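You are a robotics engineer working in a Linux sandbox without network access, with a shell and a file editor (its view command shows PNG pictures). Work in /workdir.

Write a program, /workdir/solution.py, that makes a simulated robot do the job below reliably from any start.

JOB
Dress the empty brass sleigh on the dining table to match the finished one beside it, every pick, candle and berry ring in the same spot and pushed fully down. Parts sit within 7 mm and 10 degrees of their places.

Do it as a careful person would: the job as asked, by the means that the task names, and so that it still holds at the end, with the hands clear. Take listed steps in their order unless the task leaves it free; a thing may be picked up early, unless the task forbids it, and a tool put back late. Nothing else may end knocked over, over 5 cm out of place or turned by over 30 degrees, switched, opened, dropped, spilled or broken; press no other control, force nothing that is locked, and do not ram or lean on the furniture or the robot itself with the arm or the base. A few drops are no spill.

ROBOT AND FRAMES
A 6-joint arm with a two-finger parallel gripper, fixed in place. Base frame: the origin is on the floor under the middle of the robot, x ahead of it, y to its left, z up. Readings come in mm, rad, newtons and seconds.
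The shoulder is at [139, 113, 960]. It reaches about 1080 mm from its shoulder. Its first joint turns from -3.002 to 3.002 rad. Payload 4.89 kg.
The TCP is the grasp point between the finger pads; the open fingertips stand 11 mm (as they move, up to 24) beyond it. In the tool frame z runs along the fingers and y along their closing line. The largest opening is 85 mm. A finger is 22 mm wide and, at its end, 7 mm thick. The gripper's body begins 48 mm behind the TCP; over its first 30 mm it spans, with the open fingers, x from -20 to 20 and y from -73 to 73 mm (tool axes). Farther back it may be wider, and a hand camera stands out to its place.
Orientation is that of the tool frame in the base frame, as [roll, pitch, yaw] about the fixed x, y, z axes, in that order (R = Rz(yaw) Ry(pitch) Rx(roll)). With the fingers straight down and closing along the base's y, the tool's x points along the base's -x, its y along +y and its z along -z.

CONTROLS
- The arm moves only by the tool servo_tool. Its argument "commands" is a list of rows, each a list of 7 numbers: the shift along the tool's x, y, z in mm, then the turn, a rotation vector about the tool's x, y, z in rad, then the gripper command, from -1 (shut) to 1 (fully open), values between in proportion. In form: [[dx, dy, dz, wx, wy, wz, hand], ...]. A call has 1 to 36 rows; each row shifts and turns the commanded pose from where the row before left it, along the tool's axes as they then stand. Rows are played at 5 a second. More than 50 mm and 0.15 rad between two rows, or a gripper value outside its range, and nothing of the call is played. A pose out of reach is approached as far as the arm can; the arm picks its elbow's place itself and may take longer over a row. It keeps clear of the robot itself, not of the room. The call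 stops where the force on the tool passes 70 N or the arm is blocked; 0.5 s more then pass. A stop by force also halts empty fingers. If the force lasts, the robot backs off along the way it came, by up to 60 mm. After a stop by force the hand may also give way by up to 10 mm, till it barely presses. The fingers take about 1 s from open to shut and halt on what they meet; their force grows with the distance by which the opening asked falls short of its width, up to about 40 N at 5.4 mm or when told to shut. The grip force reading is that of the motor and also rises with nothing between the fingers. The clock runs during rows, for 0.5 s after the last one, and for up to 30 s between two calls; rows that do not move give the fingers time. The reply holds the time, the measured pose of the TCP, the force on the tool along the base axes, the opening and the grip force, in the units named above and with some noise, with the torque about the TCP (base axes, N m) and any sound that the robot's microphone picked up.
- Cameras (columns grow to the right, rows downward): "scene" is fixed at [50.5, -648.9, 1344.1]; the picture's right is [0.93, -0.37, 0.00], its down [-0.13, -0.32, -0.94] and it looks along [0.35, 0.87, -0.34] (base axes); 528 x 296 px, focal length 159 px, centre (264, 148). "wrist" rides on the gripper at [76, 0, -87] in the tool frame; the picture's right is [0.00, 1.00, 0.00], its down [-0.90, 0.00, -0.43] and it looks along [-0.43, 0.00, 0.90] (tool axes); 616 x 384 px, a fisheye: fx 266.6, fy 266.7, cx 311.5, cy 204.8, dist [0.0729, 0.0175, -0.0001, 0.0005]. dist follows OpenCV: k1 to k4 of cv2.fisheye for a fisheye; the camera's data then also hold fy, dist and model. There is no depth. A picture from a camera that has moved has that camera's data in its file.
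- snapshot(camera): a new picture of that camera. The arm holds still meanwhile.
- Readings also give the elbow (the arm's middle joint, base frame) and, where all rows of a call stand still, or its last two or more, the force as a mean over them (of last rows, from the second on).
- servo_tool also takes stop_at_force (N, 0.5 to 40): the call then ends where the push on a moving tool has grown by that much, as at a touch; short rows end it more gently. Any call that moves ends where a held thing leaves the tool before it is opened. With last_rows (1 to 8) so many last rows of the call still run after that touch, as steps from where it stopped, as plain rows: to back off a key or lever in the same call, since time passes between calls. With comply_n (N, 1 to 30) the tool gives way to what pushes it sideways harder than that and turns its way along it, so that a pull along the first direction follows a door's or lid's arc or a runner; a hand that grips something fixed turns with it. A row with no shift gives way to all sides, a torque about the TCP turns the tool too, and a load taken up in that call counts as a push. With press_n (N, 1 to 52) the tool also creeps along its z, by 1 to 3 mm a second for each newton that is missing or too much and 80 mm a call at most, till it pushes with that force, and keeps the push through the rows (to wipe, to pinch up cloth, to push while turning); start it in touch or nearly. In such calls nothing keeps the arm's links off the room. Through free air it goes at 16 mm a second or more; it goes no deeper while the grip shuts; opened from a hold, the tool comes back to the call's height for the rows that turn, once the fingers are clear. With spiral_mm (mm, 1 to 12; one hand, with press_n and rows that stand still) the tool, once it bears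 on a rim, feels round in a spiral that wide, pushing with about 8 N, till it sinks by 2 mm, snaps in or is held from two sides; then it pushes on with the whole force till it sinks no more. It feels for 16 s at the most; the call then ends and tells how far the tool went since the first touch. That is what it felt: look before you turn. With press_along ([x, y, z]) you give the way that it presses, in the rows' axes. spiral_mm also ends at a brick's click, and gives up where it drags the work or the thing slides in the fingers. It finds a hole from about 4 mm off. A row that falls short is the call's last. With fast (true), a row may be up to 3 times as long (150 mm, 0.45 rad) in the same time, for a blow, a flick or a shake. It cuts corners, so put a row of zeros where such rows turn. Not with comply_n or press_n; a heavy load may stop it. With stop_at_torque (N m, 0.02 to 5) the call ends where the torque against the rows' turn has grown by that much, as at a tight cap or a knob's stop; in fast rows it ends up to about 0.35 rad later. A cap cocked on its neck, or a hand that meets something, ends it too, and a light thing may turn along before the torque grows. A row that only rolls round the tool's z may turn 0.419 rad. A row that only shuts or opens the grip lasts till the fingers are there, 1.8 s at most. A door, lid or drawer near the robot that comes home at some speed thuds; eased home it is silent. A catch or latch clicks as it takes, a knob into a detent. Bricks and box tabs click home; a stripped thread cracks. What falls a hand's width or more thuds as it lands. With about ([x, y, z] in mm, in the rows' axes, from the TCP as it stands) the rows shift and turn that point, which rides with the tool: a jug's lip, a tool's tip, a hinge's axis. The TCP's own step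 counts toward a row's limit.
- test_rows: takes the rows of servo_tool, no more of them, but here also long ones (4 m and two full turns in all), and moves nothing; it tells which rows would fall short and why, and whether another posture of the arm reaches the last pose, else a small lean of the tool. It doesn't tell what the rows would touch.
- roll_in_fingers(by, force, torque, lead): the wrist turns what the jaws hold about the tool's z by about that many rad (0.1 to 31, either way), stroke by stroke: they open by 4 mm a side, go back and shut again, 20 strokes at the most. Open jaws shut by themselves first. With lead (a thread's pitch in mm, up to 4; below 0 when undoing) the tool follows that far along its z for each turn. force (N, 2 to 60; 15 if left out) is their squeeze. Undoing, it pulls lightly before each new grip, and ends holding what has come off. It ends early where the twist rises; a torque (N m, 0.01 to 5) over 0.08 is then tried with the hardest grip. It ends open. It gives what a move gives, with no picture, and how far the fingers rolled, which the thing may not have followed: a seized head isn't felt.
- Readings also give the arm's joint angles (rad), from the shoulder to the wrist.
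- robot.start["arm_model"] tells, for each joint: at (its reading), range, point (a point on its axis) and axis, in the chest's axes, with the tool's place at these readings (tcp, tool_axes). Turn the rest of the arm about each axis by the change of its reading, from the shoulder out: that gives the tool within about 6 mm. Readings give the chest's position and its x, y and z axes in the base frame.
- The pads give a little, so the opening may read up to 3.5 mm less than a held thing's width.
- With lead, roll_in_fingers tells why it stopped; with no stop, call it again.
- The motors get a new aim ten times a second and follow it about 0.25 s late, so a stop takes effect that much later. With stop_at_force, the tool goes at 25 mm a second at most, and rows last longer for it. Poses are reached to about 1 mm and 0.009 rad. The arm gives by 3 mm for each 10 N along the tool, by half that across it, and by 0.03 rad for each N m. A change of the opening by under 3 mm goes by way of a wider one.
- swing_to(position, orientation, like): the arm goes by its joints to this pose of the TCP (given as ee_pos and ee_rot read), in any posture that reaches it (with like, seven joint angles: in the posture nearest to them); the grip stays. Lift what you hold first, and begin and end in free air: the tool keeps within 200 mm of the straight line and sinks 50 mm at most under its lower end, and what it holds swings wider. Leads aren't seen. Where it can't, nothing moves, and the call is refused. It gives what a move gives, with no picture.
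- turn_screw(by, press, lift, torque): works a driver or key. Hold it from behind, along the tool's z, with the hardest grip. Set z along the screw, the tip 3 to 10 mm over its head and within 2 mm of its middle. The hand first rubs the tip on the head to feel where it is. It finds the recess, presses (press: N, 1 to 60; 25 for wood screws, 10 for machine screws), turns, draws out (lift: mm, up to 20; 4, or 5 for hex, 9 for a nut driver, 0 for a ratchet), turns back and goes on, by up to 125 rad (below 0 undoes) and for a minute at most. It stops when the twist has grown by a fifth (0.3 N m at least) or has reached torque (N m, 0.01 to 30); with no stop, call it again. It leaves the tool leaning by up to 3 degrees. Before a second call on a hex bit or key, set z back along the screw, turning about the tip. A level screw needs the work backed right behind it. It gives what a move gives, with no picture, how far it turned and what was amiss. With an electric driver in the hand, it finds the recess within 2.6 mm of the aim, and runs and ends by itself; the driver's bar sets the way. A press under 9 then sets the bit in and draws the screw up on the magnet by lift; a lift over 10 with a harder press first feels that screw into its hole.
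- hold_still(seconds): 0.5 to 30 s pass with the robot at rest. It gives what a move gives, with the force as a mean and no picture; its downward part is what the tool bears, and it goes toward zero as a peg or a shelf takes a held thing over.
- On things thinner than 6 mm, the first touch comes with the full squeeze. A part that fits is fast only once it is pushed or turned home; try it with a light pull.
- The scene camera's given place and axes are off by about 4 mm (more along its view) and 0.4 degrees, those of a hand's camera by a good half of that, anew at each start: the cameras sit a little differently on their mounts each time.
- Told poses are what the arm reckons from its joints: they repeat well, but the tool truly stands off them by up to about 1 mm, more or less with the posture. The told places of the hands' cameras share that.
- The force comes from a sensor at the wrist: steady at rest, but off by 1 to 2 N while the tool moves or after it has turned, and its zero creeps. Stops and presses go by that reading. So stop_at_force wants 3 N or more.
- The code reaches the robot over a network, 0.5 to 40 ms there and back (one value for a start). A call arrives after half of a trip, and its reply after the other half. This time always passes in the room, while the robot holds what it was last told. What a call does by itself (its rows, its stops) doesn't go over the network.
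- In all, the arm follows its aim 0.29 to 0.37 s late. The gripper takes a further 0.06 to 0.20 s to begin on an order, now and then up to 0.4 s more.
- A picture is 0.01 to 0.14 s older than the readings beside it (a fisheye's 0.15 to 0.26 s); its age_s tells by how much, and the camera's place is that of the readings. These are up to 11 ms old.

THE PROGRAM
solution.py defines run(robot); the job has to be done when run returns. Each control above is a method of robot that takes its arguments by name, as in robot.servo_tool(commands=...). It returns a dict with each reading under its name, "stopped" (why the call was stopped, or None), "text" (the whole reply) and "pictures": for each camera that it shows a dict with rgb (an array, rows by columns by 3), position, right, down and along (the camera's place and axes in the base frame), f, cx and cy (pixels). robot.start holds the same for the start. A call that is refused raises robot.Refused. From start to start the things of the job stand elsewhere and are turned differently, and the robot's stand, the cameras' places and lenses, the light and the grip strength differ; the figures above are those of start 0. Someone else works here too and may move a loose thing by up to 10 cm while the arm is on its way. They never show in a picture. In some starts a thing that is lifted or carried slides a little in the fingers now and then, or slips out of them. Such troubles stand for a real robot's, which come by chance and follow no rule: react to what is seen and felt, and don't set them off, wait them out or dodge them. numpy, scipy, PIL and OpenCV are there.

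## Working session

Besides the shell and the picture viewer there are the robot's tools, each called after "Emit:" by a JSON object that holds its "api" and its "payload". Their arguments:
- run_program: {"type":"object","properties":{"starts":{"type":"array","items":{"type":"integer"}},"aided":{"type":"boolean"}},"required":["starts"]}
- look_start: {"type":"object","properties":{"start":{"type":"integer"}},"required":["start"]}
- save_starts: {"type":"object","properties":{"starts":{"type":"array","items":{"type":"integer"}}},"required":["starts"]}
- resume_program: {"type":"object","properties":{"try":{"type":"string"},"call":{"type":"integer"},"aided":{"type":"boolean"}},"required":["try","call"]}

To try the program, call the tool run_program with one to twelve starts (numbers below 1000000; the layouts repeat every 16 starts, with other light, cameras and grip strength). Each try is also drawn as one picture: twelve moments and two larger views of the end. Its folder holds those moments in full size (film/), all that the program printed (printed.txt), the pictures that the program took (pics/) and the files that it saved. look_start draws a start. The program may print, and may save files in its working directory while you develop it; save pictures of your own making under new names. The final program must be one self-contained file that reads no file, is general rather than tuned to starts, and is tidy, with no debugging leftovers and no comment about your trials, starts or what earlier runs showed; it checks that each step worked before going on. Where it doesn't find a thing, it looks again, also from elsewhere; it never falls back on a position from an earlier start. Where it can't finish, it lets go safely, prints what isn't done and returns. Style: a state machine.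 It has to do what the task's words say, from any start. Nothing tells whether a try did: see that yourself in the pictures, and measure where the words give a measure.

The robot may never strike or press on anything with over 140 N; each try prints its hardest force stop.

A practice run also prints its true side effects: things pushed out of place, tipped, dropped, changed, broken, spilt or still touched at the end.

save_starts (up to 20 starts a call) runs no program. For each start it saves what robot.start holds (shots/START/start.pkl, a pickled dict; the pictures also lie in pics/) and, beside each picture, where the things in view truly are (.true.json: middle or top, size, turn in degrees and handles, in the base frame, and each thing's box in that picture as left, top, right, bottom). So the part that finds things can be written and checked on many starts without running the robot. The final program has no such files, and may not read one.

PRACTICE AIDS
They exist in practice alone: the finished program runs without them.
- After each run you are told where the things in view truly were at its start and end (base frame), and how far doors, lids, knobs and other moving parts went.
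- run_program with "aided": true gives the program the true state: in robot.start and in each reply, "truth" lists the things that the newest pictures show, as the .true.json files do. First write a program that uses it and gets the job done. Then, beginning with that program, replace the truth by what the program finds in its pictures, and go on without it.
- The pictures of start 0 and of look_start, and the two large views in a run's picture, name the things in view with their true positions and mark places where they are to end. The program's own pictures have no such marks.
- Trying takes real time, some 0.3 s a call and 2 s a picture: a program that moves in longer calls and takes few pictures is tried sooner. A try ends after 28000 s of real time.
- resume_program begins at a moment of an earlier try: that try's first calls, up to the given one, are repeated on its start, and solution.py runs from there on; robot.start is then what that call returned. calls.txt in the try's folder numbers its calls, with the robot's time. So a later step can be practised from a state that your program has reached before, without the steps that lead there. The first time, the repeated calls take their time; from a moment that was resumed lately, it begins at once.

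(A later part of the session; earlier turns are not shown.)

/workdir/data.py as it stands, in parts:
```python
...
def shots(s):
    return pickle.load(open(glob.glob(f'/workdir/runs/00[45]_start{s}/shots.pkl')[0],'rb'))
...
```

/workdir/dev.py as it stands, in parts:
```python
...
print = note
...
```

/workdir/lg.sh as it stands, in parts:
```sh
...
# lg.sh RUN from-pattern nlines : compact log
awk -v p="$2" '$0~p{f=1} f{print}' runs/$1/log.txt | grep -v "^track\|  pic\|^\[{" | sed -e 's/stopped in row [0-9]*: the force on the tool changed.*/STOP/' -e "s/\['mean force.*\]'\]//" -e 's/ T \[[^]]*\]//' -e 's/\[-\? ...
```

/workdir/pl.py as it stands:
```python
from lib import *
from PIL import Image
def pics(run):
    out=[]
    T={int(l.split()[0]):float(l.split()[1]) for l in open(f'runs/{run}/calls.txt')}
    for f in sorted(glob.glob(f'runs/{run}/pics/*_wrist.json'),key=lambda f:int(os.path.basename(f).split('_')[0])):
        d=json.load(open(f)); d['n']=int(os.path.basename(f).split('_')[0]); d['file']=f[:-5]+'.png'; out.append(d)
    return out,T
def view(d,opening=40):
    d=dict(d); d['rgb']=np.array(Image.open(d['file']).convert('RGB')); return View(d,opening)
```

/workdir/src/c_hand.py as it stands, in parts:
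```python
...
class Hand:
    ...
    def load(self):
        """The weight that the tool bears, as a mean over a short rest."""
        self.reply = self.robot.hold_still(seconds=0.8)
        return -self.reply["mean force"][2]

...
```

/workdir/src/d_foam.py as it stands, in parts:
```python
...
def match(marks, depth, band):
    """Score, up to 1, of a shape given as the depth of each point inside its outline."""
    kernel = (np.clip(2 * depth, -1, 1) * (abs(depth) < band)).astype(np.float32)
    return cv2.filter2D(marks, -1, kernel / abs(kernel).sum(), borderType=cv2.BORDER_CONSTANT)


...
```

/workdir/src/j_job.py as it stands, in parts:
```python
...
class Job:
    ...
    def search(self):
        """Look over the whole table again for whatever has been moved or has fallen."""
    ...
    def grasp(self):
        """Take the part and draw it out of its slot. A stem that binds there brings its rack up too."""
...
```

```bash
cd /workdir && python3 - <<'E'
import glob,re,collections
import numpy as np
for f in sorted(glob.glob('runs/041*/log.txt')):
    cur=None; out=[]
    for l in open(f):
        m=re.match(r"STATE (\w+) (.*?) (\d+|None) tries",l)
        if m:
            if cur and len(cur[1])>1: out.append(cur[0][-4:]+str(np.round(cur[1],1).tolist()).replace(' ',''))
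            cur=(m[2],[]) if m[1]=='grasp' else None
        m=re.search(r"load<grasp.*mean force: \[(.*?)\]",l)
        if m and cur: cur[1].append(-float(m[1].split(',')[2]))
    print(f[9:17],' '.join(out))
E
```

```text
start100  cup[-0.1,1.6]  cup[-0.1,0.2,0.7]  cup[0.0,0.7,1.0] aper[-0.4,0.7,0.3] ring[-0.2,0.2,0.2] pike[0.5,0.2,0.3] pike[-0.4,0.5,0.2] fir[-0.6,1.3] fir[-0.4,0.4,0.6] fir[-0.2,1.0,0.6] deer[-0.2,0.0,0.7] deer[-0.1,1.2,0.5] cone[-0.9,0.6] cone[-0.3,0.6,0.6] ball[0.4,0.5,0.1] ball[-0.2,1.0,0.2] ttia[-0.1,0.2,0.7] ttia[-0.7,-0.4,-0.2]
start101  cup[0.1,0.4,0.3]  cup[-0.6,0.2,0.3] aper[0.0,0.2,0.2] aper[-0.8,1.1] aper[0.3,0.4,0.6] ring[-0.1,0.2,-0.3] pike[-0.2,0.8,0.6] pike[-0.1,-0.2,0.0] fir[-0.4,-0.1,0.2] fir[-0.1,0.6,0.6] deer[-0.5,0.2,-0.0] cone[-0.4,0.1,0.6] ball[-0.2,0.1,0.0] ball[-0.6,0.4,-0.3] ttia[-0.2,0.0,0.1] ttia[0.0,0.2,0.6]
start102  cup[-0.5,0.7,0.6]  cup[-0.3,0.6,0.7] aper[-0.4,0.7,0.8] ring[-0.2,0.3,0.5] pike[0.0,0.3,0.6] pike[0.1,0.6,0.5] fir[-0.2,0.3,0.5] fir[0.0,0.1,0.2] deer[-0.1,0.5,0.2] cone[-0.2,0.2,0.6] ball[-0.3,0.5,0.0] ball[-0.3,0.3,0.1] ttia[1.0,0.4,0.6] ttia[0.1,0.4,0.3]
start103  cup[-0.1,1.5]  cup[-0.8,0.5,1.0]  cup[-0.3,0.4,0.6]  cup[-0.7,0.9]  cup[-0.9,0.9]  cup[0.4,0.5,1.3] aper[-0.6,0.9,0.6] aper[-0.5,0.6,0.8] ring[-0.4,0.4,0.4] pike[0.1,-0.2,0.6] pike[0.4,0.2,0.1] fir[-0.0,0.1,0.3] fir[-0.6,-0.0,-0.6] deer[-0.1,0.3,0.2] cone[1.0,-0.2,0.0] ball[0.1,0.5,0.4] ball[0.2,0.5,0.8] ttia[0.1,0.5,0.8] ttia[-0.2,0.0,-0.5]
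start104  cup[-0.6,0.5,0.5]  cup[-0.8,0.7]  cup[-1.2,0.4]  cup[0.1,0.6,0.3]  cup[0.4,0.4,0.7] aper[-0.6,1.0] aper[-0.6,1.0] aper[-0.3,0.1,0.3] aper[-0.8,0.6,0.3] ring[-1.0,0.0,0.2] ring[-0.2,1.0,0.7] pike[0.1,0.9,0.8] pike[0.4,0.1,0.1] fir[-0.1,0.4,0.1] fir[-0.2,0.6,0.3] deer[0.0,-0.5,0.0] cone[-0.0,0.4,0.3] ball[0.0,1.2,0.9] ball[-0.7,0.3,0.3] ball[0.5,0.8,0.9] ttia[-0.8,1.3] ttia[-0.7,-0.0,0.2] ttia[-0.4,0.3,0.8]
start105  cup[-0.7,1.0]  cup[0.0,0.0,0.6]  cup[-0.5,0.6,0.7] aper[-0.1,0.2,0.4] ring[-0.0,0.4,0.8] pike[-0.1,0.2,0.3] pike[-0.5,0.7,0.8] fir[-0.4,0.4,0.8] fir[-0.2,0.8,1.0] deer[0.0,0.3,-0.1] cone[0.1,0.6,0.3] cone[0.8,0.3,0.0] ball[-0.4,0.4,0.5] ball[-0.4,0.7,0.3] ttia[-0.4,0.5,0.5] ttia[-0.6,0.1,0.2]
```

```bash
cd /workdir && for s in 100 103; do echo == $s; grep -v "^  #\|  pic\|find_tip\|see_foot\|sight_part" runs/041_start$s/log.txt | awk '/INJECT/{f=14} /STATE retrieve/{f=8} f>0{print;f--}' | cut -c1-260; done
```

```text
== 100
INJECT candle cup [688.3, -211.4, 899.0] 5 15
STATE dropped candle cup 7 tries 0 @ 66
The candle cup has slipped out.
STATE search candle cup 7 tries 0 @ 68
find_rings add_rings [[672.5, -512.14, 760.0], [598.5, -497.14, 760.0]]
fit_fallen find_fallen candle cup 0.41 head [686.33, -188.43, 798.45] axis [-0.01, 0.43, 0.9]
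STATE retrieve candle cup 7 tries 0 @ 102
TRUE [('candle cup', [685.0, -192.0, 783.0], 21)] fit [686.43, -193.78, 787.16] 25.32
grasps retrieve 0 []
Trouble: there is no room to take the candle cup.
STATE retrieve candle cup 7 tries 0 @ 102
TRUE [('candle cup', [685.0, -192.0, 783.0], 21)] fit [686.43, -193.78, 787.16] 25.32
grasps retrieve 0 []
Trouble: there is no room to take the candle cup.
STATE retrieve candle cup 7 tries 0 @ 102
TRUE [('candle cup', [685.0, -192.0, 783.0], 21)] fit [686.43, -193.78, 787.16] 25.32
grasps retrieve 0 []
Trouble: there is no room to take the candle cup.
STATE retrieve candle cup 7 tries 0 @ 102
TRUE [('candle cup', [685.0, -192.0, 783.0], 21)] fit [686.43, -193.78, 787.16] 25.32
grasps retrieve 0 []
Trouble: there is no room to take the candle cup.
STATE locate candle cup 7 tries 0 @ 102
STATE grasp candle cup 7 tries 0 @ 108
STATE carry candle cup 7 tries 0 tilt 30 lean [-0.5, 0.0, 0.0] held [27.32, -0.02, 47.16] @ 117
STATE align candle cup 7 tries 0 @ 121
STATE retrieve candle cup 10 tries 0 @ 129
TRUE [('candle cup', [685.0, -192.0, 783.0], 21)] fit [686.43, -193.78, 787.16] 25.32
grasps retrieve 0 []
Trouble: there is no room to take the candle cup.
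STATE retrieve candle cup 10 tries 0 @ 129
TRUE [('candle cup', [685.0, -192.0, 783.0], 21)] fit [686.43, -193.78, 787.16] 25.32
grasps retrieve 0 []
Trouble: there is no room to take the candle cup.
STATE retrieve candle cup 10 tries 0 @ 129
TRUE [('candle cup', [685.0, -192.0, 783.0], 21)] fit [686.43, -193.78, 787.16] 25.32
grasps retrieve 0 []
Trouble: there is no room to take the candle cup.
STATE retrieve candle cup 10 tries 0 @ 129
TRUE [('candle cup', [685.0, -192.0, 783.0], 21)] fit [686.43, -193.78, 787.16] 25.32
grasps retrieve 0 []
Trouble: there is no room to take the candle cup.
STATE retrieve candle cup 10 tries 0 @ 129
TRUE [('candle cup', [685.0, -192.0, 783.0], 21)] fit [686.43, -193.78, 787.16] 25.32
grasps retrieve 0 []
Trouble: there is no room to take the candle cup.
STATE retrieve candle cup 10 tries 0 @ 129
TRUE [('candle cup', [685.0, -192.0, 783.0], 21)] fit [686.43, -193.78, 787.16] 25.32
grasps retrieve 0 []
Trouble: there is no room to take the candle cup.
STATE retrieve candle cup 10 tries 0 @ 129
TRUE [('candle cup', [685.0, -192.0, 783.0], 21)] fit [686.43, -193.78, 787.16] 25.32
grasps retrieve 0 []
Trouble: there is no room to take the candle cup.
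STATE retrieve candle cup 10 tries 0 @ 129
TRUE [('candle cup', [685.0, -192.0, 783.0], 21)] fit [686.43, -193.78, 787.16] 25.32
grasps retrieve 0 []
Trouble: there is no room to take the candle cup.
STATE locate taper 7 tries 0 @ 129
STATE grasp taper 7 tries 0 @ 134
STATE carry taper 7 tries 0 tilt 30 lean [-0.5, 0.0, 0.0] held [42.56, -0.04, 73.81] @ 143
STATE align taper 7 tries 0 @ 147
INJECT reindeer [652.9, -436.2, 886.8] 0 10
STATE dropped reindeer 0 tries 0 @ 321
The reindeer has slipped out.
STATE search reindeer 0 tries 0 @ 323
find_rings add_rings [[672.4, -512.41, 760.0]]
fit_fallen find_fallen candle cup 0.42 head [686.06, -187.11, 797.7] axis [0.02, 0.52, 0.86]
STATE locate reindeer 0 tries 0 @ 357
STATE grasp reindeer 0 tries 0 @ 363
STATE carry reindeer 0 tries 0 tilt 30 lean [-0.5, 0.0, 0.0] held [35.78, -0.35, 62.48] @ 372
STATE align reindeer 0 tries 0 @ 376
STATE insert reindeer 0 tries 0 tilt 30 lean [-0.5, 0.0, 0.0] held [34.78, -0.14, 63.06] @ 378
STATE release reindeer 0 tries 0 tilt 30 lean [-0.5, 0.0, 0.0] held [34.78, -0.14, 63.06] @ 380
STATE verify reindeer 0 tries 0 @ 383
STATE locate cone 3 tries 0 @ 384
STATE retrieve candle cup 10 tries 0 @ 576
TRUE [('candle cup', [685.0, -191.0, 783.0], 23)] fit [687.25, -175.04, 789.21] 60.41
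grasps retrieve 0 []
Trouble: there is no room to take the candle cup.
STATE retrieve candle cup 10 tries 0 @ 576
TRUE [('candle cup', [685.0, -191.0, 783.0], 23)] fit [687.25, -175.04, 789.21] 60.41
grasps retrieve 0 []
Trouble: there is no room to take the candle cup.
STATE retrieve candle cup 10 tries 0 @ 576
TRUE [('candle cup', [685.0, -191.0, 783.0], 23)] fit [687.25, -175.04, 789.21] 60.41
grasps retrieve 0 []
Trouble: there is no room to take the candle cup.
STATE retrieve candle cup 10 tries 0 @ 576
TRUE [('candle cup', [685.0, -191.0, 783.0], 23)] fit [687.25, -175.04, 789.21] 60.41
grasps retrieve 0 []
Trouble: there is no room to take the candle cup.
STATE inspect candle cup 10 tries 0 @ 576
Not done: the candle cup in hole 11.
Not done: the taper in hole 11.
Not done: the berry ring in hole 11.
== 103
INJECT candle cup [716.6, -114.8, 904.4] 3 14
STATE dropped candle cup 10 tries 0 @ 136
The candle cup has slipped out.
STATE search candle cup 10 tries 0 @ 138
find_rings add_rings [[707.79, -507.11, 760.0]]
fit_fallen find_fallen candle cup 0.77 head [692.64, 7.56, 773.93] axis [0.26, -0.96, 0.04]
fit_fallen find_fallen candle cup 0.47 head [693.34, 5.31, 773.57] axis [0.35, -0.94, -0.01]
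fit_fallen find_fallen candle cup 0.29 head [693.13, 2.7, 774.15] axis [0.32, -0.94, 0.06]
fit_fallen find_fallen berry ring 1.36 head [682.11, -628.89, 765.0] axis [0.0, 0.0, 1.0]
STATE retrieve candle cup 10 tries 0 @ 172
TRUE [('candle cup', [688.0, 22.0, 773.0], 90)] fit [689.36, 19.61, 773.47] 87.88
grasps retrieve 0 []
Trouble: there is no room to take the candle cup.
STATE retrieve candle cup 10 tries 0 @ 172
TRUE [('candle cup', [688.0, 22.0, 773.0], 90)] fit [689.36, 19.61, 773.47] 87.88
grasps retrieve 0 []
Trouble: there is no room to take the candle cup.
STATE retrieve candle cup 10 tries 0 @ 172
TRUE [('candle cup', [688.0, 22.0, 773.0], 90)] fit [689.36, 19.61, 773.47] 87.88
grasps retrieve 0 []
Trouble: there is no room to take the candle cup.
STATE retrieve candle cup 10 tries 0 @ 172
TRUE [('candle cup', [688.0, 22.0, 773.0], 90)] fit [689.36, 19.61, 773.47] 87.88
grasps retrieve 0 []
Trouble: there is no room to take the candle cup.
STATE retrieve candle cup 10 tries 0 @ 172
TRUE [('candle cup', [688.0, 22.0, 773.0], 90)] fit [689.36, 19.61, 773.47] 87.88
grasps retrieve 0 []
Trouble: there is no room to take the candle cup.
STATE locate taper 7 tries 0 @ 172
STATE grasp taper 7 tries 0 @ 178
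INJECT taper [820.0, 91.7, 956.8] 3 30
STATE dropped taper 7 tries 0 @ 190
The taper has slipped out.
STATE search taper 7 tries 0 @ 192
find_rings add_rings [[707.29, -507.61, 760.0], [681.79, -629.61, 760.0]]
fit_fallen find_fallen candle cup 0.77 head [693.11, 7.82, 773.96] axis [0.28, -0.96, 0.04]
fit_fallen find_fallen candle cup 0.47 head [692.59, 3.59, 773.53] axis [0.34, -0.94, 0.0]
fit_fallen find_fallen candle cup 0.23 head [692.27, 4.58, 777.31] axis [0.49, 0.19, -0.85]
STATE locate taper 7 tries 0 @ 225
STATE grasp taper 7 tries 0 @ 231
STATE carry taper 7 tries 0 tilt 30 lean [-0.5, 0.0, 0.0] held [42.9, -0.63, 73.38] @ 240
STATE align taper 7 tries 0 @ 244
STATE insert taper 7 tries 0 tilt 30 lean [-0.5, 0.0, 0.0] held [43.76, -1.14, 72.89] @ 246
STATE release taper 7 tries 0 tilt 30 lean [-0.5, 0.0, 0.0] held [43.76, -1.14, 72.89] @ 248
INJECT poinsettia [734.1, 60.8, 969.9] 5 26
STATE dropped poinsettia 2 tries 0 @ 522
The poinsettia has slipped out.
STATE search poinsettia 2 tries 0 @ 524
find_rings add_rings [[707.39, -507.83, 760.0]]
fit_fallen find_fallen candle cup 0.77 head [692.95, 7.19, 773.87] axis [0.28, -0.96, 0.03]
fit_fallen find_fallen candle cup 0.32 head [796.78, -46.88, 793.28] axis [0.71, 0.57, 0.41]
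fit_fallen find_fallen candle cup 0.47 head [692.92, 5.41, 773.89] axis [0.35, -0.94, -0.03]
fit_fallen find_fallen poinsettia 0.28 head [806.25, -48.15, 790.81] axis [0.8, 0.48, 0.36]
STATE retrieve poinsettia 2 tries 0 @ 557
TRUE [('poinsettia pick', [785.0, -65.0, 774.0], 68)] fit [785.5, -60.73, 781.47] 68.95
grasps retrieve 0 []
Trouble: there is no room to take the poinsettia.
STATE retrieve poinsettia 2 tries 0 @ 557
TRUE [('poinsettia pick', [785.0, -65.0, 774.0], 68)] fit [785.5, -60.73, 781.47] 68.95
grasps retrieve 0 []
Trouble: there is no room to take the poinsettia.
STATE retrieve poinsettia 2 tries 0 @ 557
TRUE [('poinsettia pick', [785.0, -65.0, 774.0], 68)] fit [785.5, -60.73, 781.47] 68.95
grasps retrieve 0 []
Trouble: there is no room to take the poinsettia.
STATE retrieve poinsettia 2 tries 0 @ 557
TRUE [('poinsettia pick', [785.0, -65.0, 774.0], 68)] fit [785.5, -60.73, 781.47] 68.95
grasps retrieve 0 []
Trouble: there is no room to take the poinsettia.
STATE locate poinsettia 2 tries 0 @ 557
STATE grasp poinsettia 2 tries 0 @ 563
STATE carry poinsettia 2 tries 0 tilt 30 lean [-0.5, 0.0, 0.0] held [29.79, 0.41, 61.55] @ 572
STATE align poinsettia 2 tries 0 @ 576
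STATE retrieve poinsettia 5 tries 0 @ 584
TRUE [('poinsettia pick', [785.0, -65.0, 774.0], 68)] fit [785.5, -60.73, 781.47] 68.95
grasps retrieve 0 []
Trouble: there is no room to take the poinsettia.
STATE retrieve poinsettia 5 tries 0 @ 584
TRUE [('poinsettia pick', [785.0, -65.0, 774.0], 68)] fit [785.5, -60.73, 781.47] 68.95
grasps retrieve 0 []
Trouble: there is no room to take the poinsettia.
STATE retrieve poinsettia 5 tries 0 @ 584
TRUE [('poinsettia pick', [785.0, -65.0, 774.0], 68)] fit [785.5, -60.73, 781.47] 68.95
grasps retrieve 0 []
Trouble: there is no room to take the poinsettia.
STATE retrieve poinsettia 5 tries 0 @ 584
TRUE [('poinsettia pick', [785.0, -65.0, 774.0], 68)] fit [785.5, -60.73, 781.47] 68.95
grasps retrieve 0 []
Trouble: there is no room to take the poinsettia.
STATE retrieve poinsettia 5 tries 0 @ 584
TRUE [('poinsettia pick', [785.0, -65.0, 774.0], 68)] fit [785.5, -60.73, 781.47] 68.95
grasps retrieve 0 []
Trouble: there is no room to take the poinsettia.
STATE retrieve poinsettia 5 tries 0 @ 584
TRUE [('poinsettia pick', [785.0, -65.0, 774.0], 68)] fit [785.5, -60.73, 781.47] 68.95
grasps retrieve 0 []
Trouble: there is no room to take the poinsettia.
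STATE retrieve poinsettia 5 tries 0 @ 584
TRUE [('poinsettia pick', [785.0, -65.0, 774.0], 68)] fit [785.5, -60.73, 781.47] 68.95
grasps retrieve 0 []
Trouble: there is no room to take the poinsettia.
STATE retrieve poinsettia 5 tries 0 @ 584
TRUE [('poinsettia pick', [785.0, -65.0, 774.0], 68)] fit [785.5, -60.73, 781.47] 68.95
grasps retrieve 0 []
Trouble: there is no room to take the poinsettia.
STATE inspect poinsettia 5 tries 0 @ 584
STATE search poinsettia 5 tries 0 @ 597
find_rings add_rings [[707.39, -507.58, 760.0]]
fit_fallen find_fallen candle cup 0.86 head [692.42, 6.68, 774.13] axis [0.26, -0.96, 0.05]
STATE retrieve candle cup 10 tries 0 @ 629
TRUE [('candle cup', [688.0, 22.0, 773.0], 90)] fit [689.18, 18.74, 773.45] 86.91
grasps retrieve 0 []
Trouble: there is no room to take the candle cup.
STATE retrieve candle cup 10 tries 0 @ 629
TRUE [('candle cup', [688.0, 22.0, 773.0], 90)] fit [689.18, 18.74, 773.45] 86.91
grasps retrieve 0 []
Trouble: there is no room to take the candle cup.
STATE retrieve candle cup 10 tries 0 @ 629
TRUE [('candle cup', [688.0, 22.0, 773.0], 90)] fit [689.18, 18.74, 773.45] 86.91
grasps retrieve 0 []
Trouble: there is no room to take the candle cup.
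STATE retrieve candle cup 10 tries 0 @ 629
TRUE [('candle cup', [688.0, 22.0, 773.0], 90)] fit [689.18, 18.74, 773.45] 86.91
grasps retrieve 0 []
Trouble: there is no room to take the candle cup.
STATE retrieve poinsettia 5 tries 0 @ 629
TRUE [('poinsettia pick', [785.0, -65.0, 774.0], 68)] fit [783.9, -57.74, 781.58] 69.47
grasps retrieve 0 []
Trouble: there is no room to take the poinsettia.
STATE retrieve poinsettia 5 tries 0 @ 629
TRUE [('poinsettia pick', [785.0, -65.0, 774.0], 68)] fit [783.9, -57.74, 781.58] 69.47
grasps retrieve 0 []
Trouble: there is no room to take the poinsettia.
STATE retrieve poinsettia 5 tries 0 @ 629
TRUE [('poinsettia pick', [785.0, -65.0, 774.0], 68)] fit [783.9, -57.74, 781.58] 69.47
grasps retrieve 0 []
Trouble: there is no room to take the poinsettia.
STATE retrieve poinsettia 5 tries 0 @ 629
TRUE [('poinsettia pick', [785.0, -65.0, 774.0], 68)] fit [783.9, -57.74, 781.58] 69.47
grasps retrieve 0 []
Trouble: there is no room to take the poinsettia.
STATE inspect poinsettia 5 tries 0 @ 629
Not done: the candle cup in hole 11.
Not done: the taper in hole 11.
Not done: the berry ring in hole 11.
```

```bash
cd /workdir && for s in 101 104; do echo == $s; grep -n "reindeer" runs/041_start$s/log.txt | cut -c1-200; done; echo; grep -n "petals_turn\|adjust" runs/041_start101/log.txt | grep -v "  #"| cut -c1-200; cat t80.py; cat t82.py t84.py
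```

```text
== 101
36:share_out <genexpr> [('fir', 0.08), ('reindeer', 0.45), ('gold ball', 0.55), ('poinsettia', 0.45), ('cone', 0.7), ('blue ball', 0.86), ('poinsettia', 0.05), ('fir', 0.54), ('taper', 0.78), ('berry 
37:share_out <genexpr> [('reindeer', 0.45), ('gold ball', 0.55), ('poinsettia', 0.45), ('cone', 0.7), ('blue ball', 0.86), ('poinsettia', 0.45), ('fir', 0.54), ('taper', 0.78), ('berry spike', 0.59), 
38:share_out <genexpr> [('fir', 0.07), ('fir', 0.62), ('taper', 0.83), ('berry spike', 0.6), ('berry spike', 0.59), ('taper', 0.78), ('reindeer', 0.28), ('poinsettia', 0.45), ('blue ball', 0.86), ('co
39:share_out take_stock [('poinsettia', 0.52), ('poinsettia', 0.52), ('berry spike', 0.53), ('taper', 0.8), ('berry spike', 0.55), ('fir', 0.58), ('taper', 0.8), ('fir', 0.64), ('candle cup', 0.72), (
1070:STATE locate reindeer 0 tries 0 @ 846
1076:sight_part locate reindeer 0.78 [720.5, -415.0, 765.3] off 1.8
1077:STATE grasp reindeer 0 tries 0 @ 851
1082:sight_part take reindeer 0.79 [723.0, -414.5, 765.3] off 2.55
1088:STATE carry reindeer 0 tries 0 tilt 30 lean [-0.5, 0.0, 0.0] held [36.51, -0.29, 62.75] @ 860
1093:STATE align reindeer 0 tries 0 @ 864
1097:STATE insert reindeer 0 tries 0 tilt 30 lean [-0.5, 0.0, 0.0] held [37.1, 0.4, 62.41] @ 866
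1100:STATE release reindeer 0 tries 0 tilt 30 lean [-0.5, 0.0, 0.0] held [37.1, 0.4, 62.41] @ 868
1104:STATE verify reindeer 0 tries 0 @ 871
1106:sight_part verify reindeer 0.76 [807.74, -325.96, 798.0] off 3.16
1349:sight_part shows reindeer 0.1 [804.51, -327.09, 798.0] off 8.02
1481:sight_part shows reindeer 0.09 [804.51, -326.09, 798.0] off 8.02
1490:Not done: the reindeer in hole 1.
== 104
36:share_out <genexpr> [('poinsettia', 0.1), ('reindeer', 0.39), ('gold ball', 0.46), ('poinsettia', 0.37), ('cone', 0.64), ('blue ball', 0.8), ('fir', -0.0), ('fir', 0.54), ('taper', 0.69), ('berry s
37:share_out <genexpr> [('reindeer', 0.39), ('gold ball', 0.46), ('poinsettia', 0.37), ('cone', 0.64), ('blue ball', 0.8), ('poinsettia', 0.36), ('fir', 0.54), ('taper', 0.69), ('berry spike', 0.51), 
38:share_out <genexpr> [('fir', 0.01), ('fir', 0.63), ('taper', 0.78), ('berry spike', 0.44), ('berry spike', 0.51), ('taper', 0.69), ('reindeer', 0.24), ('poinsettia', 0.36), ('blue ball', 0.8), ('co
39:share_out take_stock [('poinsettia', 0.47), ('poinsettia', 0.48), ('berry spike', 0.34), ('taper', 0.77), ('berry spike', 0.33), ('fir', 0.51), ('taper', 0.5), ('fir', 0.62), ('candle cup', 0.69), 
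701:STATE locate reindeer 0 tries 0 @ 523
707:sight_part locate reindeer 0.79 [761.13, -369.94, 765.3] off 1.12
708:STATE grasp reindeer 0 tries 0 @ 528
713:sight_part take reindeer 0.66 [762.13, -369.44, 765.3] off 1.12
719:STATE carry reindeer 0 tries 0 tilt 30 lean [-0.5, 0.0, 0.0] held [35.75, -0.1, 62.15] @ 537
724:STATE align reindeer 0 tries 0 @ 541
728:STATE insert reindeer 0 tries 0 tilt 30 lean [-0.5, 0.0, 0.0] held [35.36, 0.13, 62.38] @ 543
731:STATE release reindeer 0 tries 0 tilt 30 lean [-0.5, 0.0, 0.0] held [35.36, 0.13, 62.38] @ 545
735:STATE verify reindeer 0 tries 0 @ 548
737:sight_part verify reindeer 0.75 [872.02, -337.77, 798.0] off 2.24
1039:sight_part shows reindeer 0.08 [867.41, -340.58, 798.0] off 5.15
1079:fit_fallen find_fallen reindeer 0.12 head [794.51, 113.13, 865.48] axis [-0.1, -0.3, 0.95]
1080:fit_fallen find_fallen reindeer 0.08 head [753.26, -251.28, 804.83] axis [-0.13, 0.99, 0.08]
1081:fit_fallen find_fallen reindeer 0.09 head [758.36, -143.09, 774.7] axis [-0.15, 0.62, -0.77]
1119:fit_fallen find_fallen reindeer 0.12 head [749.84, -178.67, 800.6] axis [0.24, 0.65, -0.72]
1120:fit_fallen find_fallen reindeer 0.1 head [750.33, -237.51, 797.91] axis [0.36, 0.27, -0.89]
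1121:fit_fallen find_fallen reindeer 0.12 head [874.13, -56.32, 874.12] axis [-0.99, -0.09, -0.07]
1159:fit_fallen find_fallen reindeer 0.14 head [747.84, -256.6, 789.81] axis [0.03, 0.88, -0.47]
1160:fit_fallen find_fallen reindeer 0.04 head [710.25, -140.27, 871.49] axis [-0.3, -0.8, 0.52]
1161:fit_fallen find_fallen reindeer 0.15 head [757.56, -118.45, 803.09] axis [-0.1, 0.99, 0.03]
1199:fit_fallen find_fallen reindeer 0.3 head [802.07, 121.38, 802.08] axis [-0.06, 0.86, -0.51]
1200:fit_fallen find_fallen reindeer 0.09 head [954.33, 73.17, 790.46] axis [-0.03, -0.77, -0.64]
1201:fit_fallen find_fallen reindeer 0.1 head [749.87, -206.22, 802.55] axis [-0.22, -0.93, -0.31]
1230:Not done: the reindeer in hole 1.

1271:petals_turn verify -6.0
1272:STATE adjust poinsettia 2 tries 0 @ 987
1287:petals_turn verify 0.0
1328:petals_turn verify -3.0
import re,glob,sys,numpy as np
from collections import defaultdict
D=defaultdict(list)
for f in sorted(glob.glob('runs/*/log.txt')):
    if int(f[5:8])<int(sys.argv[1]): continue
    name=None
    for l in open(f):
        m=re.match(r'STATE grasp (.*?) (\d+) tries',l)
        if m: name=m[1]; W=[]; G=[]; yaw=None
        m=re.search(r'# \d+ (grip<close|grasp<g|travel<carry|align<g) t \S+ (\[.*?\]) (\[.*?\]) .* w (\S+) (\S+)',l)
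        if m and name: W.append(float(m[4])); G.append(float(m[5])); yaw=yaw or eval(m[3])[2]
        m=re.match(r'STATE (insert|dropped)',l)
        if m and name:
            if W: D[name].append((f[5:-8],W,G,m[1],yaw))
            name=None
for k,v in D.items():
    w=np.array([x[1][0] for x in v]); print(k,len(v),'close',np.percentile(w,[0,5,25,50,75,95,100]).round(1),'drops',sum(x[3]=='dropped' for x in v))
    for x in v:
        if x[3]=='dropped': print('    ',x[0],x[1],x[2][0])
print(sorted((x[1][0],x[1][1],x[2][0]) for x in D['candle cup']))
from pl import *
import sys
P,T=pics(sys.argv[1]); P=P[1:]
ims=[]
for i in map(int,sys.argv[2:]):
    v=view(P[i]); im=np.ascontiguousarray(v.rgb[::-1,::-1,::-1][20:330,130:490]); im=cv2.resize(im,None,fx=1.45,fy=1.45,interpolation=cv2.INTER_CUBIC); cv2.putText(im,str(i),(5,22),0,.8,(0,0,255),2); ims.append(im)
while len(ims)%3: ims.append(ims[0]*0)
cv2.imwrite('v/a.png',np.vstack([np.hstack(ims[k:k+3]) for k in range(0,len(ims),3)]))
from pl import *
import sys
P,T=pics(sys.argv[1]); P=P[1:]
ims=[]
for i in map(int,sys.argv[2:]):
    v=view(P[i]); im=np.ascontiguousarray(v.rgb[::-1,::-1,::-1]); cv2.putText(im,str(i),(5,22),0,.8,(0,0,255),2); ims.append(im)
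while len(ims)%2: ims.append(ims[0]*0)
cv2.imwrite('v/a.png',np.vstack([np.hstack(ims[k:k+2]) for k in range(0,len(ims),2)]))
```

```bash
cd /workdir && for s in 101; do echo == $s; grep -v "^  #\|  pic\|find_tip\|see_foot\|sight_part\|find_rings" runs/041_start$s/log.txt | awk '/INJECT/{f=14} /STATE retrieve/{f=10} f>0{print;f--}' | cut -c1-300; done
```

```text
== 101
INJECT candle cup [750.9, -92.1, 898.8] 4 14
STATE dropped candle cup 10 tries 0 @ 77
The candle cup has slipped out.
STATE search candle cup 10 tries 0 @ 79
fit_fallen find_fallen candle cup 0.51 head [757.59, -58.53, 774.04] axis [0.02, 1.0, 0.05]
STATE retrieve candle cup 10 tries 0 @ 113
TRUE [('candle cup', [759.0, -71.0, 773.0], 90)] fit [757.28, -71.02, 773.46] 87.36
grasps retrieve 7 [(90, np.False_), (75, np.False_), (75, np.False_), (90, np.False_), (60, np.False_), (105, np.False_)] [757.94, -44.48, 794.71] [0.0, 0.05, -1.0] [1.0, -0.02, 0.0] [-8, 0, 20]
resting_pose resting_pose [760.24, -54.29, 797.68] [-0.13, -0.11, -0.98] axis [-0.75, -0.63, 0.17]
STATE lay_down candle cup 10 tries 0 @ 123
resting_pose resting_pose [760.13, -53.47, 797.21] [-0.13, -0.11, -0.98] axis [-0.75, -0.63, 0.17]
STATE search candle cup 10 tries 0 @ 129
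fit_fallen find_fallen candle cup 0.73 head [768.11, -48.22, 774.0] axis [-0.76, -0.65, 0.04]
STATE retrieve candle cup 10 tries 0 @ 163
TRUE [('candle cup', [778.0, -39.0, 773.0], 90)] fit [777.61, -40.12, 773.47] 87.54
grasps retrieve 12 [(90, np.False_), (90, np.False_), (75, np.False_), (75, np.False_), (60, np.False_), (60, np.False_)] [763.14, -52.45, 785.29] [-0.03, -0.03, -1.0] [0.65, -0.76, 0.0] [0, 0, 11]
resting_pose resting_pose [773.77, -77.15, 787.43] [-0.17, 0.0, -0.98] axis [-0.98, 0.0, 0.17]
STATE lay_down candle cup 10 tries 0 @ 173
resting_pose resting_pose [764.93, -49.59, 786.79] [-0.13, -0.11, -0.98] axis [-0.75, -0.63, 0.17]
STATE search candle cup 10 tries 0 @ 179
fit_fallen find_fallen candle cup 0.74 head [767.95, -49.26, 774.02] axis [-0.78, -0.63, 0.04]
STATE retrieve candle cup 10 tries 0 @ 213
TRUE [('candle cup', [778.0, -41.0, 773.0], 90)] fit [777.64, -41.39, 773.46] 87.44
grasps retrieve 12 [(75, np.False_), (90, np.False_), (90, np.False_), (60, np.False_), (75, np.False_), (60, np.False_)] [765.61, -51.16, 787.69] [0.17, 0.14, -0.98] [0.63, -0.78, 0.0] [0, 0, 14]
resting_pose resting_pose [767.96, -47.82, 789.33] [0.07, 0.06, -1.0] axis [-0.75, -0.63, 0.17]
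STATE lay_down candle cup 10 tries 0 @ 223
resting_pose resting_pose [767.95, -47.84, 789.94] [0.07, 0.06, -1.0] axis [-0.75, -0.63, 0.17]
STATE search candle cup 10 tries 0 @ 228
fit_fallen find_fallen candle cup 0.73 head [768.33, -49.45, 773.72] axis [-0.78, -0.63, 0.02]
fit_fallen find_fallen berry ring 1.08 head [738.03, -492.36, 765.0] axis [0.0, 0.0, 1.0]
fit_fallen find_fallen berry ring 0.98 head [730.48, -568.38, 765.0] axis [0.0, 0.0, 1.0]
STATE retrieve candle cup 10 tries 0 @ 262
TRUE [('candle cup', [778.0, -41.0, 773.0], 90)] fit [778.05, -41.59, 773.49] 88.92
grasps retrieve 12 [(75, np.False_), (90, np.False_), (60, np.False_), (60, np.False_), (75, np.False_), (90, np.False_)] [765.71, -51.57, 787.31] [0.19, 0.15, -0.97] [-0.63, 0.78, -0.0] [0, 0, 14]
resting_pose resting_pose [777.69, -54.95, 789.33] [0.09, 0.02, -1.0] axis [-0.97, -0.17, 0.17]
STATE lay_down candle cup 10 tries 0 @ 272
resting_pose resting_pose [778.66, -54.82, 789.26] [0.09, 0.02, -1.0] axis [-0.97, -0.17, 0.17]
STATE search candle cup 10 tries 0 @ 278
fit_fallen find_fallen candle cup 0.64 head [773.75, -56.63, 773.94] axis [-0.99, -0.15, -0.04]
fit_fallen find_fallen berry ring 1.13 head [737.66, -492.61, 765.0] axis [0.0, 0.0, 1.0]
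fit_fallen find_fallen berry ring 1.1 head [730.5, -567.96, 765.0] axis [0.0, 0.0, 1.0]
STATE retrieve candle cup 10 tries 0 @ 312
TRUE [('candle cup', [787.0, -52.0, 773.0], 90)] fit [786.1, -54.8, 774.42] 92.17
grasps retrieve 11 [(90, np.False_), (75, np.False_), (45, np.False_), (75, np.False_), (90, np.False_), (60, np.False_)] [773.33, -56.69, 784.94] [0.04, 0.01, -1.0] [-0.15, 0.99, -0.0] [0, 0, 11]
resting_pose resting_pose [734.36, -561.8, 786.21] [-0.13, -0.11, -0.98] axis [-0.75, -0.63, 0.17]
STATE lay_down candle cup 10 tries 0 @ 322
resting_pose resting_pose [734.71, -561.86, 786.74] [-0.13, -0.11, -0.99] axis [-0.75, -0.63, 0.17]
STATE search candle cup 10 tries 0 @ 328
fit_fallen find_fallen berry ring 1.12 head [737.33, -492.63, 765.0] axis [0.0, 0.0, 1.0]
STATE search candle cup 10 tries 0 @ 363
fit_fallen find_fallen berry ring 1.2 head [738.23, -492.22, 765.0] axis [0.0, 0.0, 1.0]
INJECT taper [807.3, 144.5, 919.4] 1 32
STATE dropped taper 7 tries 0 @ 414
The taper has slipped out.
STATE search taper 7 tries 0 @ 416
STATE locate taper 7 tries 0 @ 450
STATE grasp taper 7 tries 0 @ 456
STATE put_back taper 7 tries 0 @ 463
The taper binds in its slot.
STATE locate taper 7 tries 0 @ 466
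STATE grasp taper 7 tries 0 @ 471
STATE carry taper 7 tries 0 tilt 30 lean [-0.5, 0.0, 0.0] held [42.78, 0.12, 74.37] @ 480
STATE align taper 7 tries 0 @ 484
STATE straighten taper 7 tries 0 @ 486
STATE straighten taper 7 tries 0 @ 489
STATE retrieve taper 7 tries 0 @ 538
TRUE [('short taper', [788.0, 141.0, 797.0], 90)] fit [787.07, 141.53, 797.72] 90.94
grasps retrieve 4 [(75, np.False_), (90, np.False_), (105, np.False_), (120, np.False_)] [781.67, 140.23, 817.72] [-0.27, -0.06, -0.96] [-0.23, 0.97, 0.0] [-6, 0, 19]
resting_pose resting_pose [744.41, -593.54, 796.82] [0.03, -0.08, -1.0] axis [-0.34, 0.93, 0.17]
STATE lay_down taper 7 tries 0 @ 548
resting_pose resting_pose [743.85, -593.08, 796.72] [0.03, -0.08, -1.0] axis [-0.34, 0.93, 0.17]
STATE search taper 7 tries 0 @ 554
fit_fallen find_fallen taper 0.4 head [742.56, -593.05, 791.41] axis [-0.3, 0.83, 0.48]
fit_fallen find_fallen taper 0.32 head [740.7, -590.06, 791.9] axis [0.31, -0.81, -0.49]
fit_fallen find_fallen taper 0.5 head [742.54, -592.8, 791.01] axis [-0.3, 0.83, 0.47]
STATE retrieve taper 7 tries 0 @ 589
TRUE [('short taper', [743.0, -589.0, 791.0], 62), ('candle cup', [739.0, -555.0, 784.0], 98)] fit [741.05, -588.65, 793.37] 61.91
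grasps retrieve 9 [(60, np.False_), (60, np.False_), (35, np.False_), (45, np.False_), (35, np.False_), (45, np.False_)] [734.7, -570.97, 811.25] [0.01, -0.03, -1.0] [-0.94, -0.34, 0.0] [0, 0, 8]
resting_pose resting_pose [745.24, -586.85, 789.4] [0.12, -0.32, -0.94] axis [-0.34, 0.93, 0.17]
STATE lay_down taper 7 tries 0 @ 599
resting_pose resting_pose [744.89, -585.94, 791.77] [0.12, -0.32, -0.94] axis [-0.34, 0.93, 0.17]
STATE search taper 7 tries 0 @ 605
fit_fallen find_fallen candle cup 0.33 head [737.41, -580.95, 783.03] axis [-0.91, -0.42, 0.01]
fit_fallen find_fallen taper 0.5 head [756.76, -636.13, 769.43] axis [0.16, -0.99, -0.01]
fit_fallen find_fallen taper 0.59 head [757.16, -639.74, 770.72] axis [-0.17, 0.98, 0.04]
STATE retrieve taper 7 tries 0 @ 639
TRUE [('short taper', [759.0, -636.0, 769.0], 90)] fit [756.3, -634.82, 770.89] 87.99
grasps retrieve 9 [(60, False), (75, False), (45, np.False_), (75, False), (60, False), (35, np.False_)] [751.59, -607.98, 789.82] [0.08, -0.46, -0.88] [-0.98, -0.17, 0.0] [-3, 0, 19]
resting_pose resting_pose [695.48, -533.15, 800.77] [0.34, -0.0, -0.94] axis [-0.98, 0.0, 0.17]
STATE lay_down taper 7 tries 0 @ 649
resting_pose resting_pose [695.73, -533.25, 800.21] [0.34, -0.0, -0.94] axis [-0.98, 0.0, 0.17]
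STATE search taper 7 tries 0 @ 656
fit_fallen find_fallen taper 0.62 head [725.27, -533.67, 769.63] axis [-1.0, -0.01, 0.01]
fit_fallen find_fallen taper 0.57 head [725.87, -533.64, 769.23] axis [-1.0, -0.01, 0.0]
fit_fallen find_fallen taper 0.72 head [725.22, -533.62, 769.6] axis [-1.0, -0.01, 0.01]
STATE retrieve taper 7 tries 0 @ 690
TRUE [('short taper', [720.0, -533.0, 769.0], 90), ('candle cup', [743.0, -566.0, 784.0], 96)] fit [720.22, -533.65, 769.66] 89.3
grasps retrieve 12 [(35, True), (45, True), (75, False), (90, False), (75, False), (105, False)] [687.3, -533.89, 785.87] [0.81, 0.01, -0.58] [0.01, -1.0, 0.0] [-6, 0, 19]
STATE carry taper 7 tries 0 tilt 35 lean [-0.5, 0.0, 0.0] held [36.04, -0.08, 81.43] @ 700
STATE align taper 7 tries 0 @ 704
STATE insert taper 7 tries 0 tilt 35 lean [-0.5, 0.0, 0.0] held [36.92, -1.52, 80.81] @ 706
STATE release taper 7 tries 0 tilt 35 lean [-0.5, 0.0, 0.0] held [36.92, -1.52, 80.81] @ 708
STATE verify taper 7 tries 0 @ 711
STATE locate berry ring 7 tries 0 @ 712
STATE grasp berry ring 7 tries 0 @ 717
```

```bash
cd /workdir && for f in runs/*/log.txt; do if ! grep -q INJECT $f; then n=$(grep -c "STATE dropped" $f); t=$(grep -c "STATE verify" $f); if [ $n -gt 0 ]; then echo "$f verify=$t: $(grep -n "STATE dropped\|STATE grasp" $f | awk '/grasp/{g++} /dropped/{printf "%s@grasp%d; ", $3" "$4, g}') | $(tail -1 ${f%log.txt}printed.txt | cut -c1-150)"; fi; fi; done; grep -l "slipped" runs/030*/printed.txt; ls runs | grep -c .; grep -h "shows reindeer" runs/*/log.txt | awk '{print $4}' | sort -n | tr '\n' ' '; for k in poinsettia cone "gold ball" "berry spike" fir "berry ring"; do echo; echo -n "$k: "; grep -h "shows $k" runs/0[2-4]*/log.txt | sed "s/.*shows $k //" | awk '{print $1}' | sort -n | head -8| tr '\n' ' '; done
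```

```text
runs/025_start15/log.txt verify=15: berry ring@grasp6;  | done [('berry ring', 10)] drop: ring sear sear sear sear sear sear sear sear prob sear sear sear sear sear misses 1 t 1384.5
runs/025_start25/log.txt verify=15: berry ring@grasp6;  | done [('berry ring', 10)] drop: ring sear retr: ring retr: ring retr: ring retr: ring retr: ring retr: ring retr: ring sear retr: ring retr: ring retr
runs/026_start117/log.txt verify=16: berry ring@grasp5;  | done [] drop: ring sear misses 0 t 695.2
runs/026_start25/log.txt verify=16: berry ring@grasp6;  | done [] drop: ring sear sear sear sear sear prob prob prob stra misses 4 t 970.0
runs/030_start207/printed.txt
140
0.08 0.09 0.1 0.1 0.11 0.11 0.11 0.14 0.14 0.15 0.15 0.15 0.15 0.16 0.17 0.17 0.17 0.19 0.19 0.21 0.21 0.22 0.22 0.23 0.24 0.25 0.25 0.26 0.26 0.26 0.27 0.32 0.32 0.32 0.33 0.34 0.34 0.34 0.34 0.35 0.35 0.35 0.35 0.36 0.36 0.36 0.36 0.37 0.37 0.37 0.37 0.37 0.37 0.39 0.39 0.41 0.41 0.41 0.42 0.42 0.44 0.46 0.47 0.49 0.5 0.52 0.53 0.55 
poinsettia: 0.14 0.14 0.15 0.21 0.21 0.24 0.31 0.34 
cone: 0.15 0.36 0.37 0.56 0.59 0.6 0.6 0.6 
gold ball: 0.25 0.26 0.51 0.53 0.55 0.56 0.56 0.56 
berry spike: 0.27 0.28 0.31 0.31 0.32 0.33 0.33 0.35 
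fir: 0.21 0.25 0.33 0.35 0.35 0.37 0.38 0.38 
berry ring: 0.08 0.09 0.12 0.12 0.13 0.13 0.14 0.16 
```

```bash
cd /workdir && sed -n 1236,1290p runs/041_start101/log.txt | sed -e 's/stopped in row [0-9]*: the force on the tool changed.*/STOP/' -e "s/\['mean force.*\]'\]//" -e 's/ T \[[^]]*\]//' | cut -c1-170; python3 - <<'E'
import pickle
S=pickle.load(open('/workdir/runs/041_start101/shots.pkl','rb'))
for i,d in enumerate(S):
    if 960<d['call']<1030: print(i,d['call'],d['tag'],[(t['centre'],t['yaw'],t.get('tilt')) for t in d['truth'] if 'poins' in t['name']])
E
```

```text
  # 963 travel<locate t 1748.5 [729.9, 109.0, 954.3] [-3.136, 0.529, -2.37] F [2.5, 3.3, -4.8] w 41.9 0.0  
  # 964 travel<locate t 1752.7 [730.3, 108.6, 877.9] [3.136, 0.524, -2.375] F [-0.1, 0.2, -0.1] w 41.9 0.0  
  # 965 grip<locate t 1754.4 [730.3, 108.6, 877.9] [3.136, 0.524, -2.375] F [-0.2, 0.5, 0.0] w 60.8 0.0  
  pic 266 locate<g
sight_part locate poinsettia 0.58 [729.23, 109.56, 765.3] off 1.0
STATE grasp poinsettia 2 tries 1 @ 966
  # 967 load<grasp t 1755.8 [730.3, 108.6, 877.9] [3.136, 0.524, -2.375] F [-0.1, 0.5, 0.2] w 60.8 0.1  
  # 968 take<grasp t 1756.7 [724.9, 105.5, 877.7] [3.136, 0.524, -2.375] F [0.0, 0.5, -0.1] w 60.8 0.1  
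  # 969 take<grasp t 1759.3 [725.5, 106.4, 834.0] [3.136, 0.524, -2.375] F [-0.6, 0.1, 0.5] w 60.8 0.0  
  pic 267 take<grasp
sight_part take poinsettia 0.46 [729.73, 109.06, 765.3] off 0.71
  # 971 grip<close t 1761.3 [725.5, 106.3, 834.2] [3.136, 0.525, -2.375] F [0.3, 0.4, 3.0] w 44.8 22.9  
  # 972 grasp<g t 1762.3 [725.2, 106.3, 841.9] [3.138, 0.523, -2.375] F [0.6, -0.4, -0.1] w 44.8 22.6  
  # 973 load<grasp t 1763.6 [725.3, 106.2, 842.0] [3.138, 0.523, -2.375] F [0.2, -0.5, -0.2] w 44.8 22.4  
  # 974 grasp<g t 1765.1 [725.1, 106.2, 865.9] [3.138, 0.523, -2.375] F [-0.1, -0.3, -0.5] w 44.8 22.9  
  # 975 load<grasp t 1766.4 [725.1, 106.2, 865.9] [3.136, 0.523, -2.375] F [-0.1, -0.2, -0.1] w 44.8 22.9  
STATE carry poinsettia 2 tries 0 tilt 30 lean [-0.5, 0.0, 0.0] held [30.2, -0.29, 62.13] @ 975
  # 976 travel<carry t 1767.7 [725.4, 106.3, 959.8] [3.136, 0.523, -2.375] F [-0.2, 0.2, -0.1] w 44.8 23.0  
  # 977 travel<carry t 1770.6 [819.4, -234.2, 960.4] [-3.138, 0.52, -2.501] F [-0.6, -0.3, 0.6] w 44.5 21.6  
  # 978 travel<carry t 1773.5 [820.7, -233.9, 915.2] [3.138, 0.526, -2.505] F [0.6, -0.2, -0.3] w 44.5 21.7  
  pic 268 carry<g
STATE align poinsettia 2 tries 0 @ 979
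  # 980 align<g t 1775.2 [820.6, -234.0, 901.6] [3.138, 0.526, -2.505] F [-1.2, -0.6, 0.1] w 44.5 21.9  
  pic 269 align<g
find_tip see_foot exp [825.61, -230.35, 833.06] hole [824.3, -230.87, 823.0] seen [823.82, -231.39, 833.06]
STATE insert poinsettia 2 tries 0 tilt 30 lean [-0.5, 0.0, 0.0] held [31.98, -0.05, 61.1] @ 981
  # 982 set_down<insert t 1776.7 [821.4, -232.8, 892.3] [3.138, 0.526, -2.505] F [-0.2, 0.3, 0.5] w 44.5 22.0  
  # 983 set_down<insert t 1779.0 [821.4, -232.9, 867.3] [3.138, 0.526, -2.505] F [0.2, 0.3, 0.7] w 44.5 21.8 STOP
STATE release poinsettia 2 tries 0 tilt 30 lean [-0.5, 0.0, 0.0] held [31.98, -0.05, 61.1] @ 983
  # 984 release<g t 1780.5 [821.3, -233.0, 867.2] [3.138, 0.527, -2.505] F [-0.4, 0.8, 5.5] w 44.5 21.7  
  # 985 grip<let_go t 1782.3 [821.3, -233.0, 867.2] [3.138, 0.526, -2.505] F [0.5, 0.1, -0.2] w 51.2 0.0  
  # 986 let_go<release t 1784.0 [821.2, -232.8, 894.2] [3.138, 0.526, -2.505] F [0.6, 0.4, -1.1] w 51.2 0.0  
STATE verify poinsettia 2 tries 0 @ 986
  pic 270 verify<g
sight_part verify poinsettia 0.57 [823.3, -230.37, 798.0] off 1.12
petals_turn verify -6.0
STATE adjust poinsettia 2 tries 0 @ 987
  # 988 travel<adjust t 1785.8 [821.3, -233.0, 965.5] [3.138, 0.526, -2.505] F [0.5, -0.1, -0.7] w 51.2 0.2  
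  # 989 travel<adjust t 1786.7 [824.5, -230.7, 963.9] [-3.138, 0.52, -2.492] F [0.2, -0.5, -0.2] w 51.2 0.0  
  # 990 travel<adjust t 1790.0 [824.4, -229.8, 910.6] [3.135, 0.525, -2.508] F [0.2, 0.1, -0.1] w 51.2 0.1  
  # 991 take<adjust t 1790.8 [820.9, -233.8, 910.6] [3.135, 0.527, -2.508] F [0.9, 1.1, -0.7] w 51.2 0.1  
  # 992 take<adjust t 1793.5 [820.7, -234.0, 866.1] [3.135, 0.525, -2.508] F [-1.0, -0.2, 0.6] w 51.2 0.0  
  # 993 grip<close t 1795.1 [820.6, -234.0, 866.1] [3.135, 0.525, -2.508] F [-0.9, -0.3, 0.4] w 44.5 22.9  
  # 994 adjust<g t 1796.0 [820.7, -233.8, 866.2] [-3.138, 0.525, -2.388] F [-0.4, -0.4, -0.3] w 44.5 22.9  
STATE release poinsettia 2 tries 0 tilt 30 lean [-0.5, 0.0, 0.0] held [29.8, -0.34, 61.44] @ 994
  # 995 release<g t 1797.4 [820.6, -234.0, 866.1] [-3.138, 0.529, -2.388] F [-1.1, 0.6, 5.2] w 44.5 22.5  
  # 996 grip<let_go t 1799.3 [820.6, -234.1, 866.1] [-3.138, 0.527, -2.389] F [-0.5, 0.0, -0.1] w 51.2 0.1  
  # 997 let_go<release t 1801.0 [820.6, -233.8, 893.2] [-3.138, 0.527, -2.389] F [-0.3, -0.2, -0.4] w 51.2 0.1  
STATE verify poinsettia 2 tries 0 @ 997
  pic 271 verify<g
sight_part verify poinsettia 0.58 [823.3, -230.87, 798.0] off 1.0
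petals_turn verify 0.0
STATE locate poinsettia 5 tries 0 @ 998
  # 999 travel<locate t 1803.0 [820.6, -234.0, 964.7] [-3.138, 0.525, -2.389] F [-0.6, -0.2, -0.7] w 51.2 0.1  
  # 1000 travel<locate t 1806.2 [737.3, 188.2, 964.1] [-3.14, 0.521, -2.711] F [-1.2, -0.6, 1.0] w 51.2 0.0  
265 961 verify<g [([734.0, 189.0, 797.0], -94.0, 0), ([729.0, 109.0, 797.0], -110.0, 0)]
266 966 locate<g [([734.0, 189.0, 797.0], -94.0, 0), ([729.0, 109.0, 797.0], -110.0, 0)]
267 970 take<grasp [([734.0, 189.0, 797.0], -94.0, 0), ([729.0, 109.0, 797.0], -110.0, 0)]
268 979 carry<g [([734.0, 189.0, 797.0], -94.0, 0), ([824.0, -231.0, 878.0], -123.0, 0)]
269 981 align<g [([734.0, 189.0, 797.0], -94.0, 0), ([824.0, -231.0, 864.0], -123.0, 0)]
270 987 verify<g [([734.0, 189.0, 797.0], -94.0, 0), ([824.0, -231.0, 830.0], -123.0, 0)]
271 998 verify<g [([734.0, 189.0, 797.0], -94.0, 0), ([824.0, -231.0, 830.0], -117.0, 0)]
272 1003 locate<g [([734.0, 189.0, 797.0], -94.0, 0), ([824.0, -231.0, 830.0], -117.0, 0)]
273 1007 take<grasp [([734.0, 189.0, 797.0], -94.0, 0), ([824.0, -231.0, 830.0], -117.0, 0)]
274 1016 carry<g [([854.0, -90.0, 878.0], -102.0, 0), ([824.0, -231.0, 830.0], -117.0, 0)]
275 1018 align<g [([855.0, -92.0, 864.0], -102.0, 0), ([824.0, -231.0, 830.0], -117.0, 0)]
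276 1020 align<g [([854.0, -90.0, 864.0], -102.0, 0), ([824.0, -231.0, 830.0], -117.0, 0)]
277 1026 verify<g [([853.0, -90.0, 830.0], -102.0, 0), ([824.0, -231.0, 830.0], -117.0, 0)]
```

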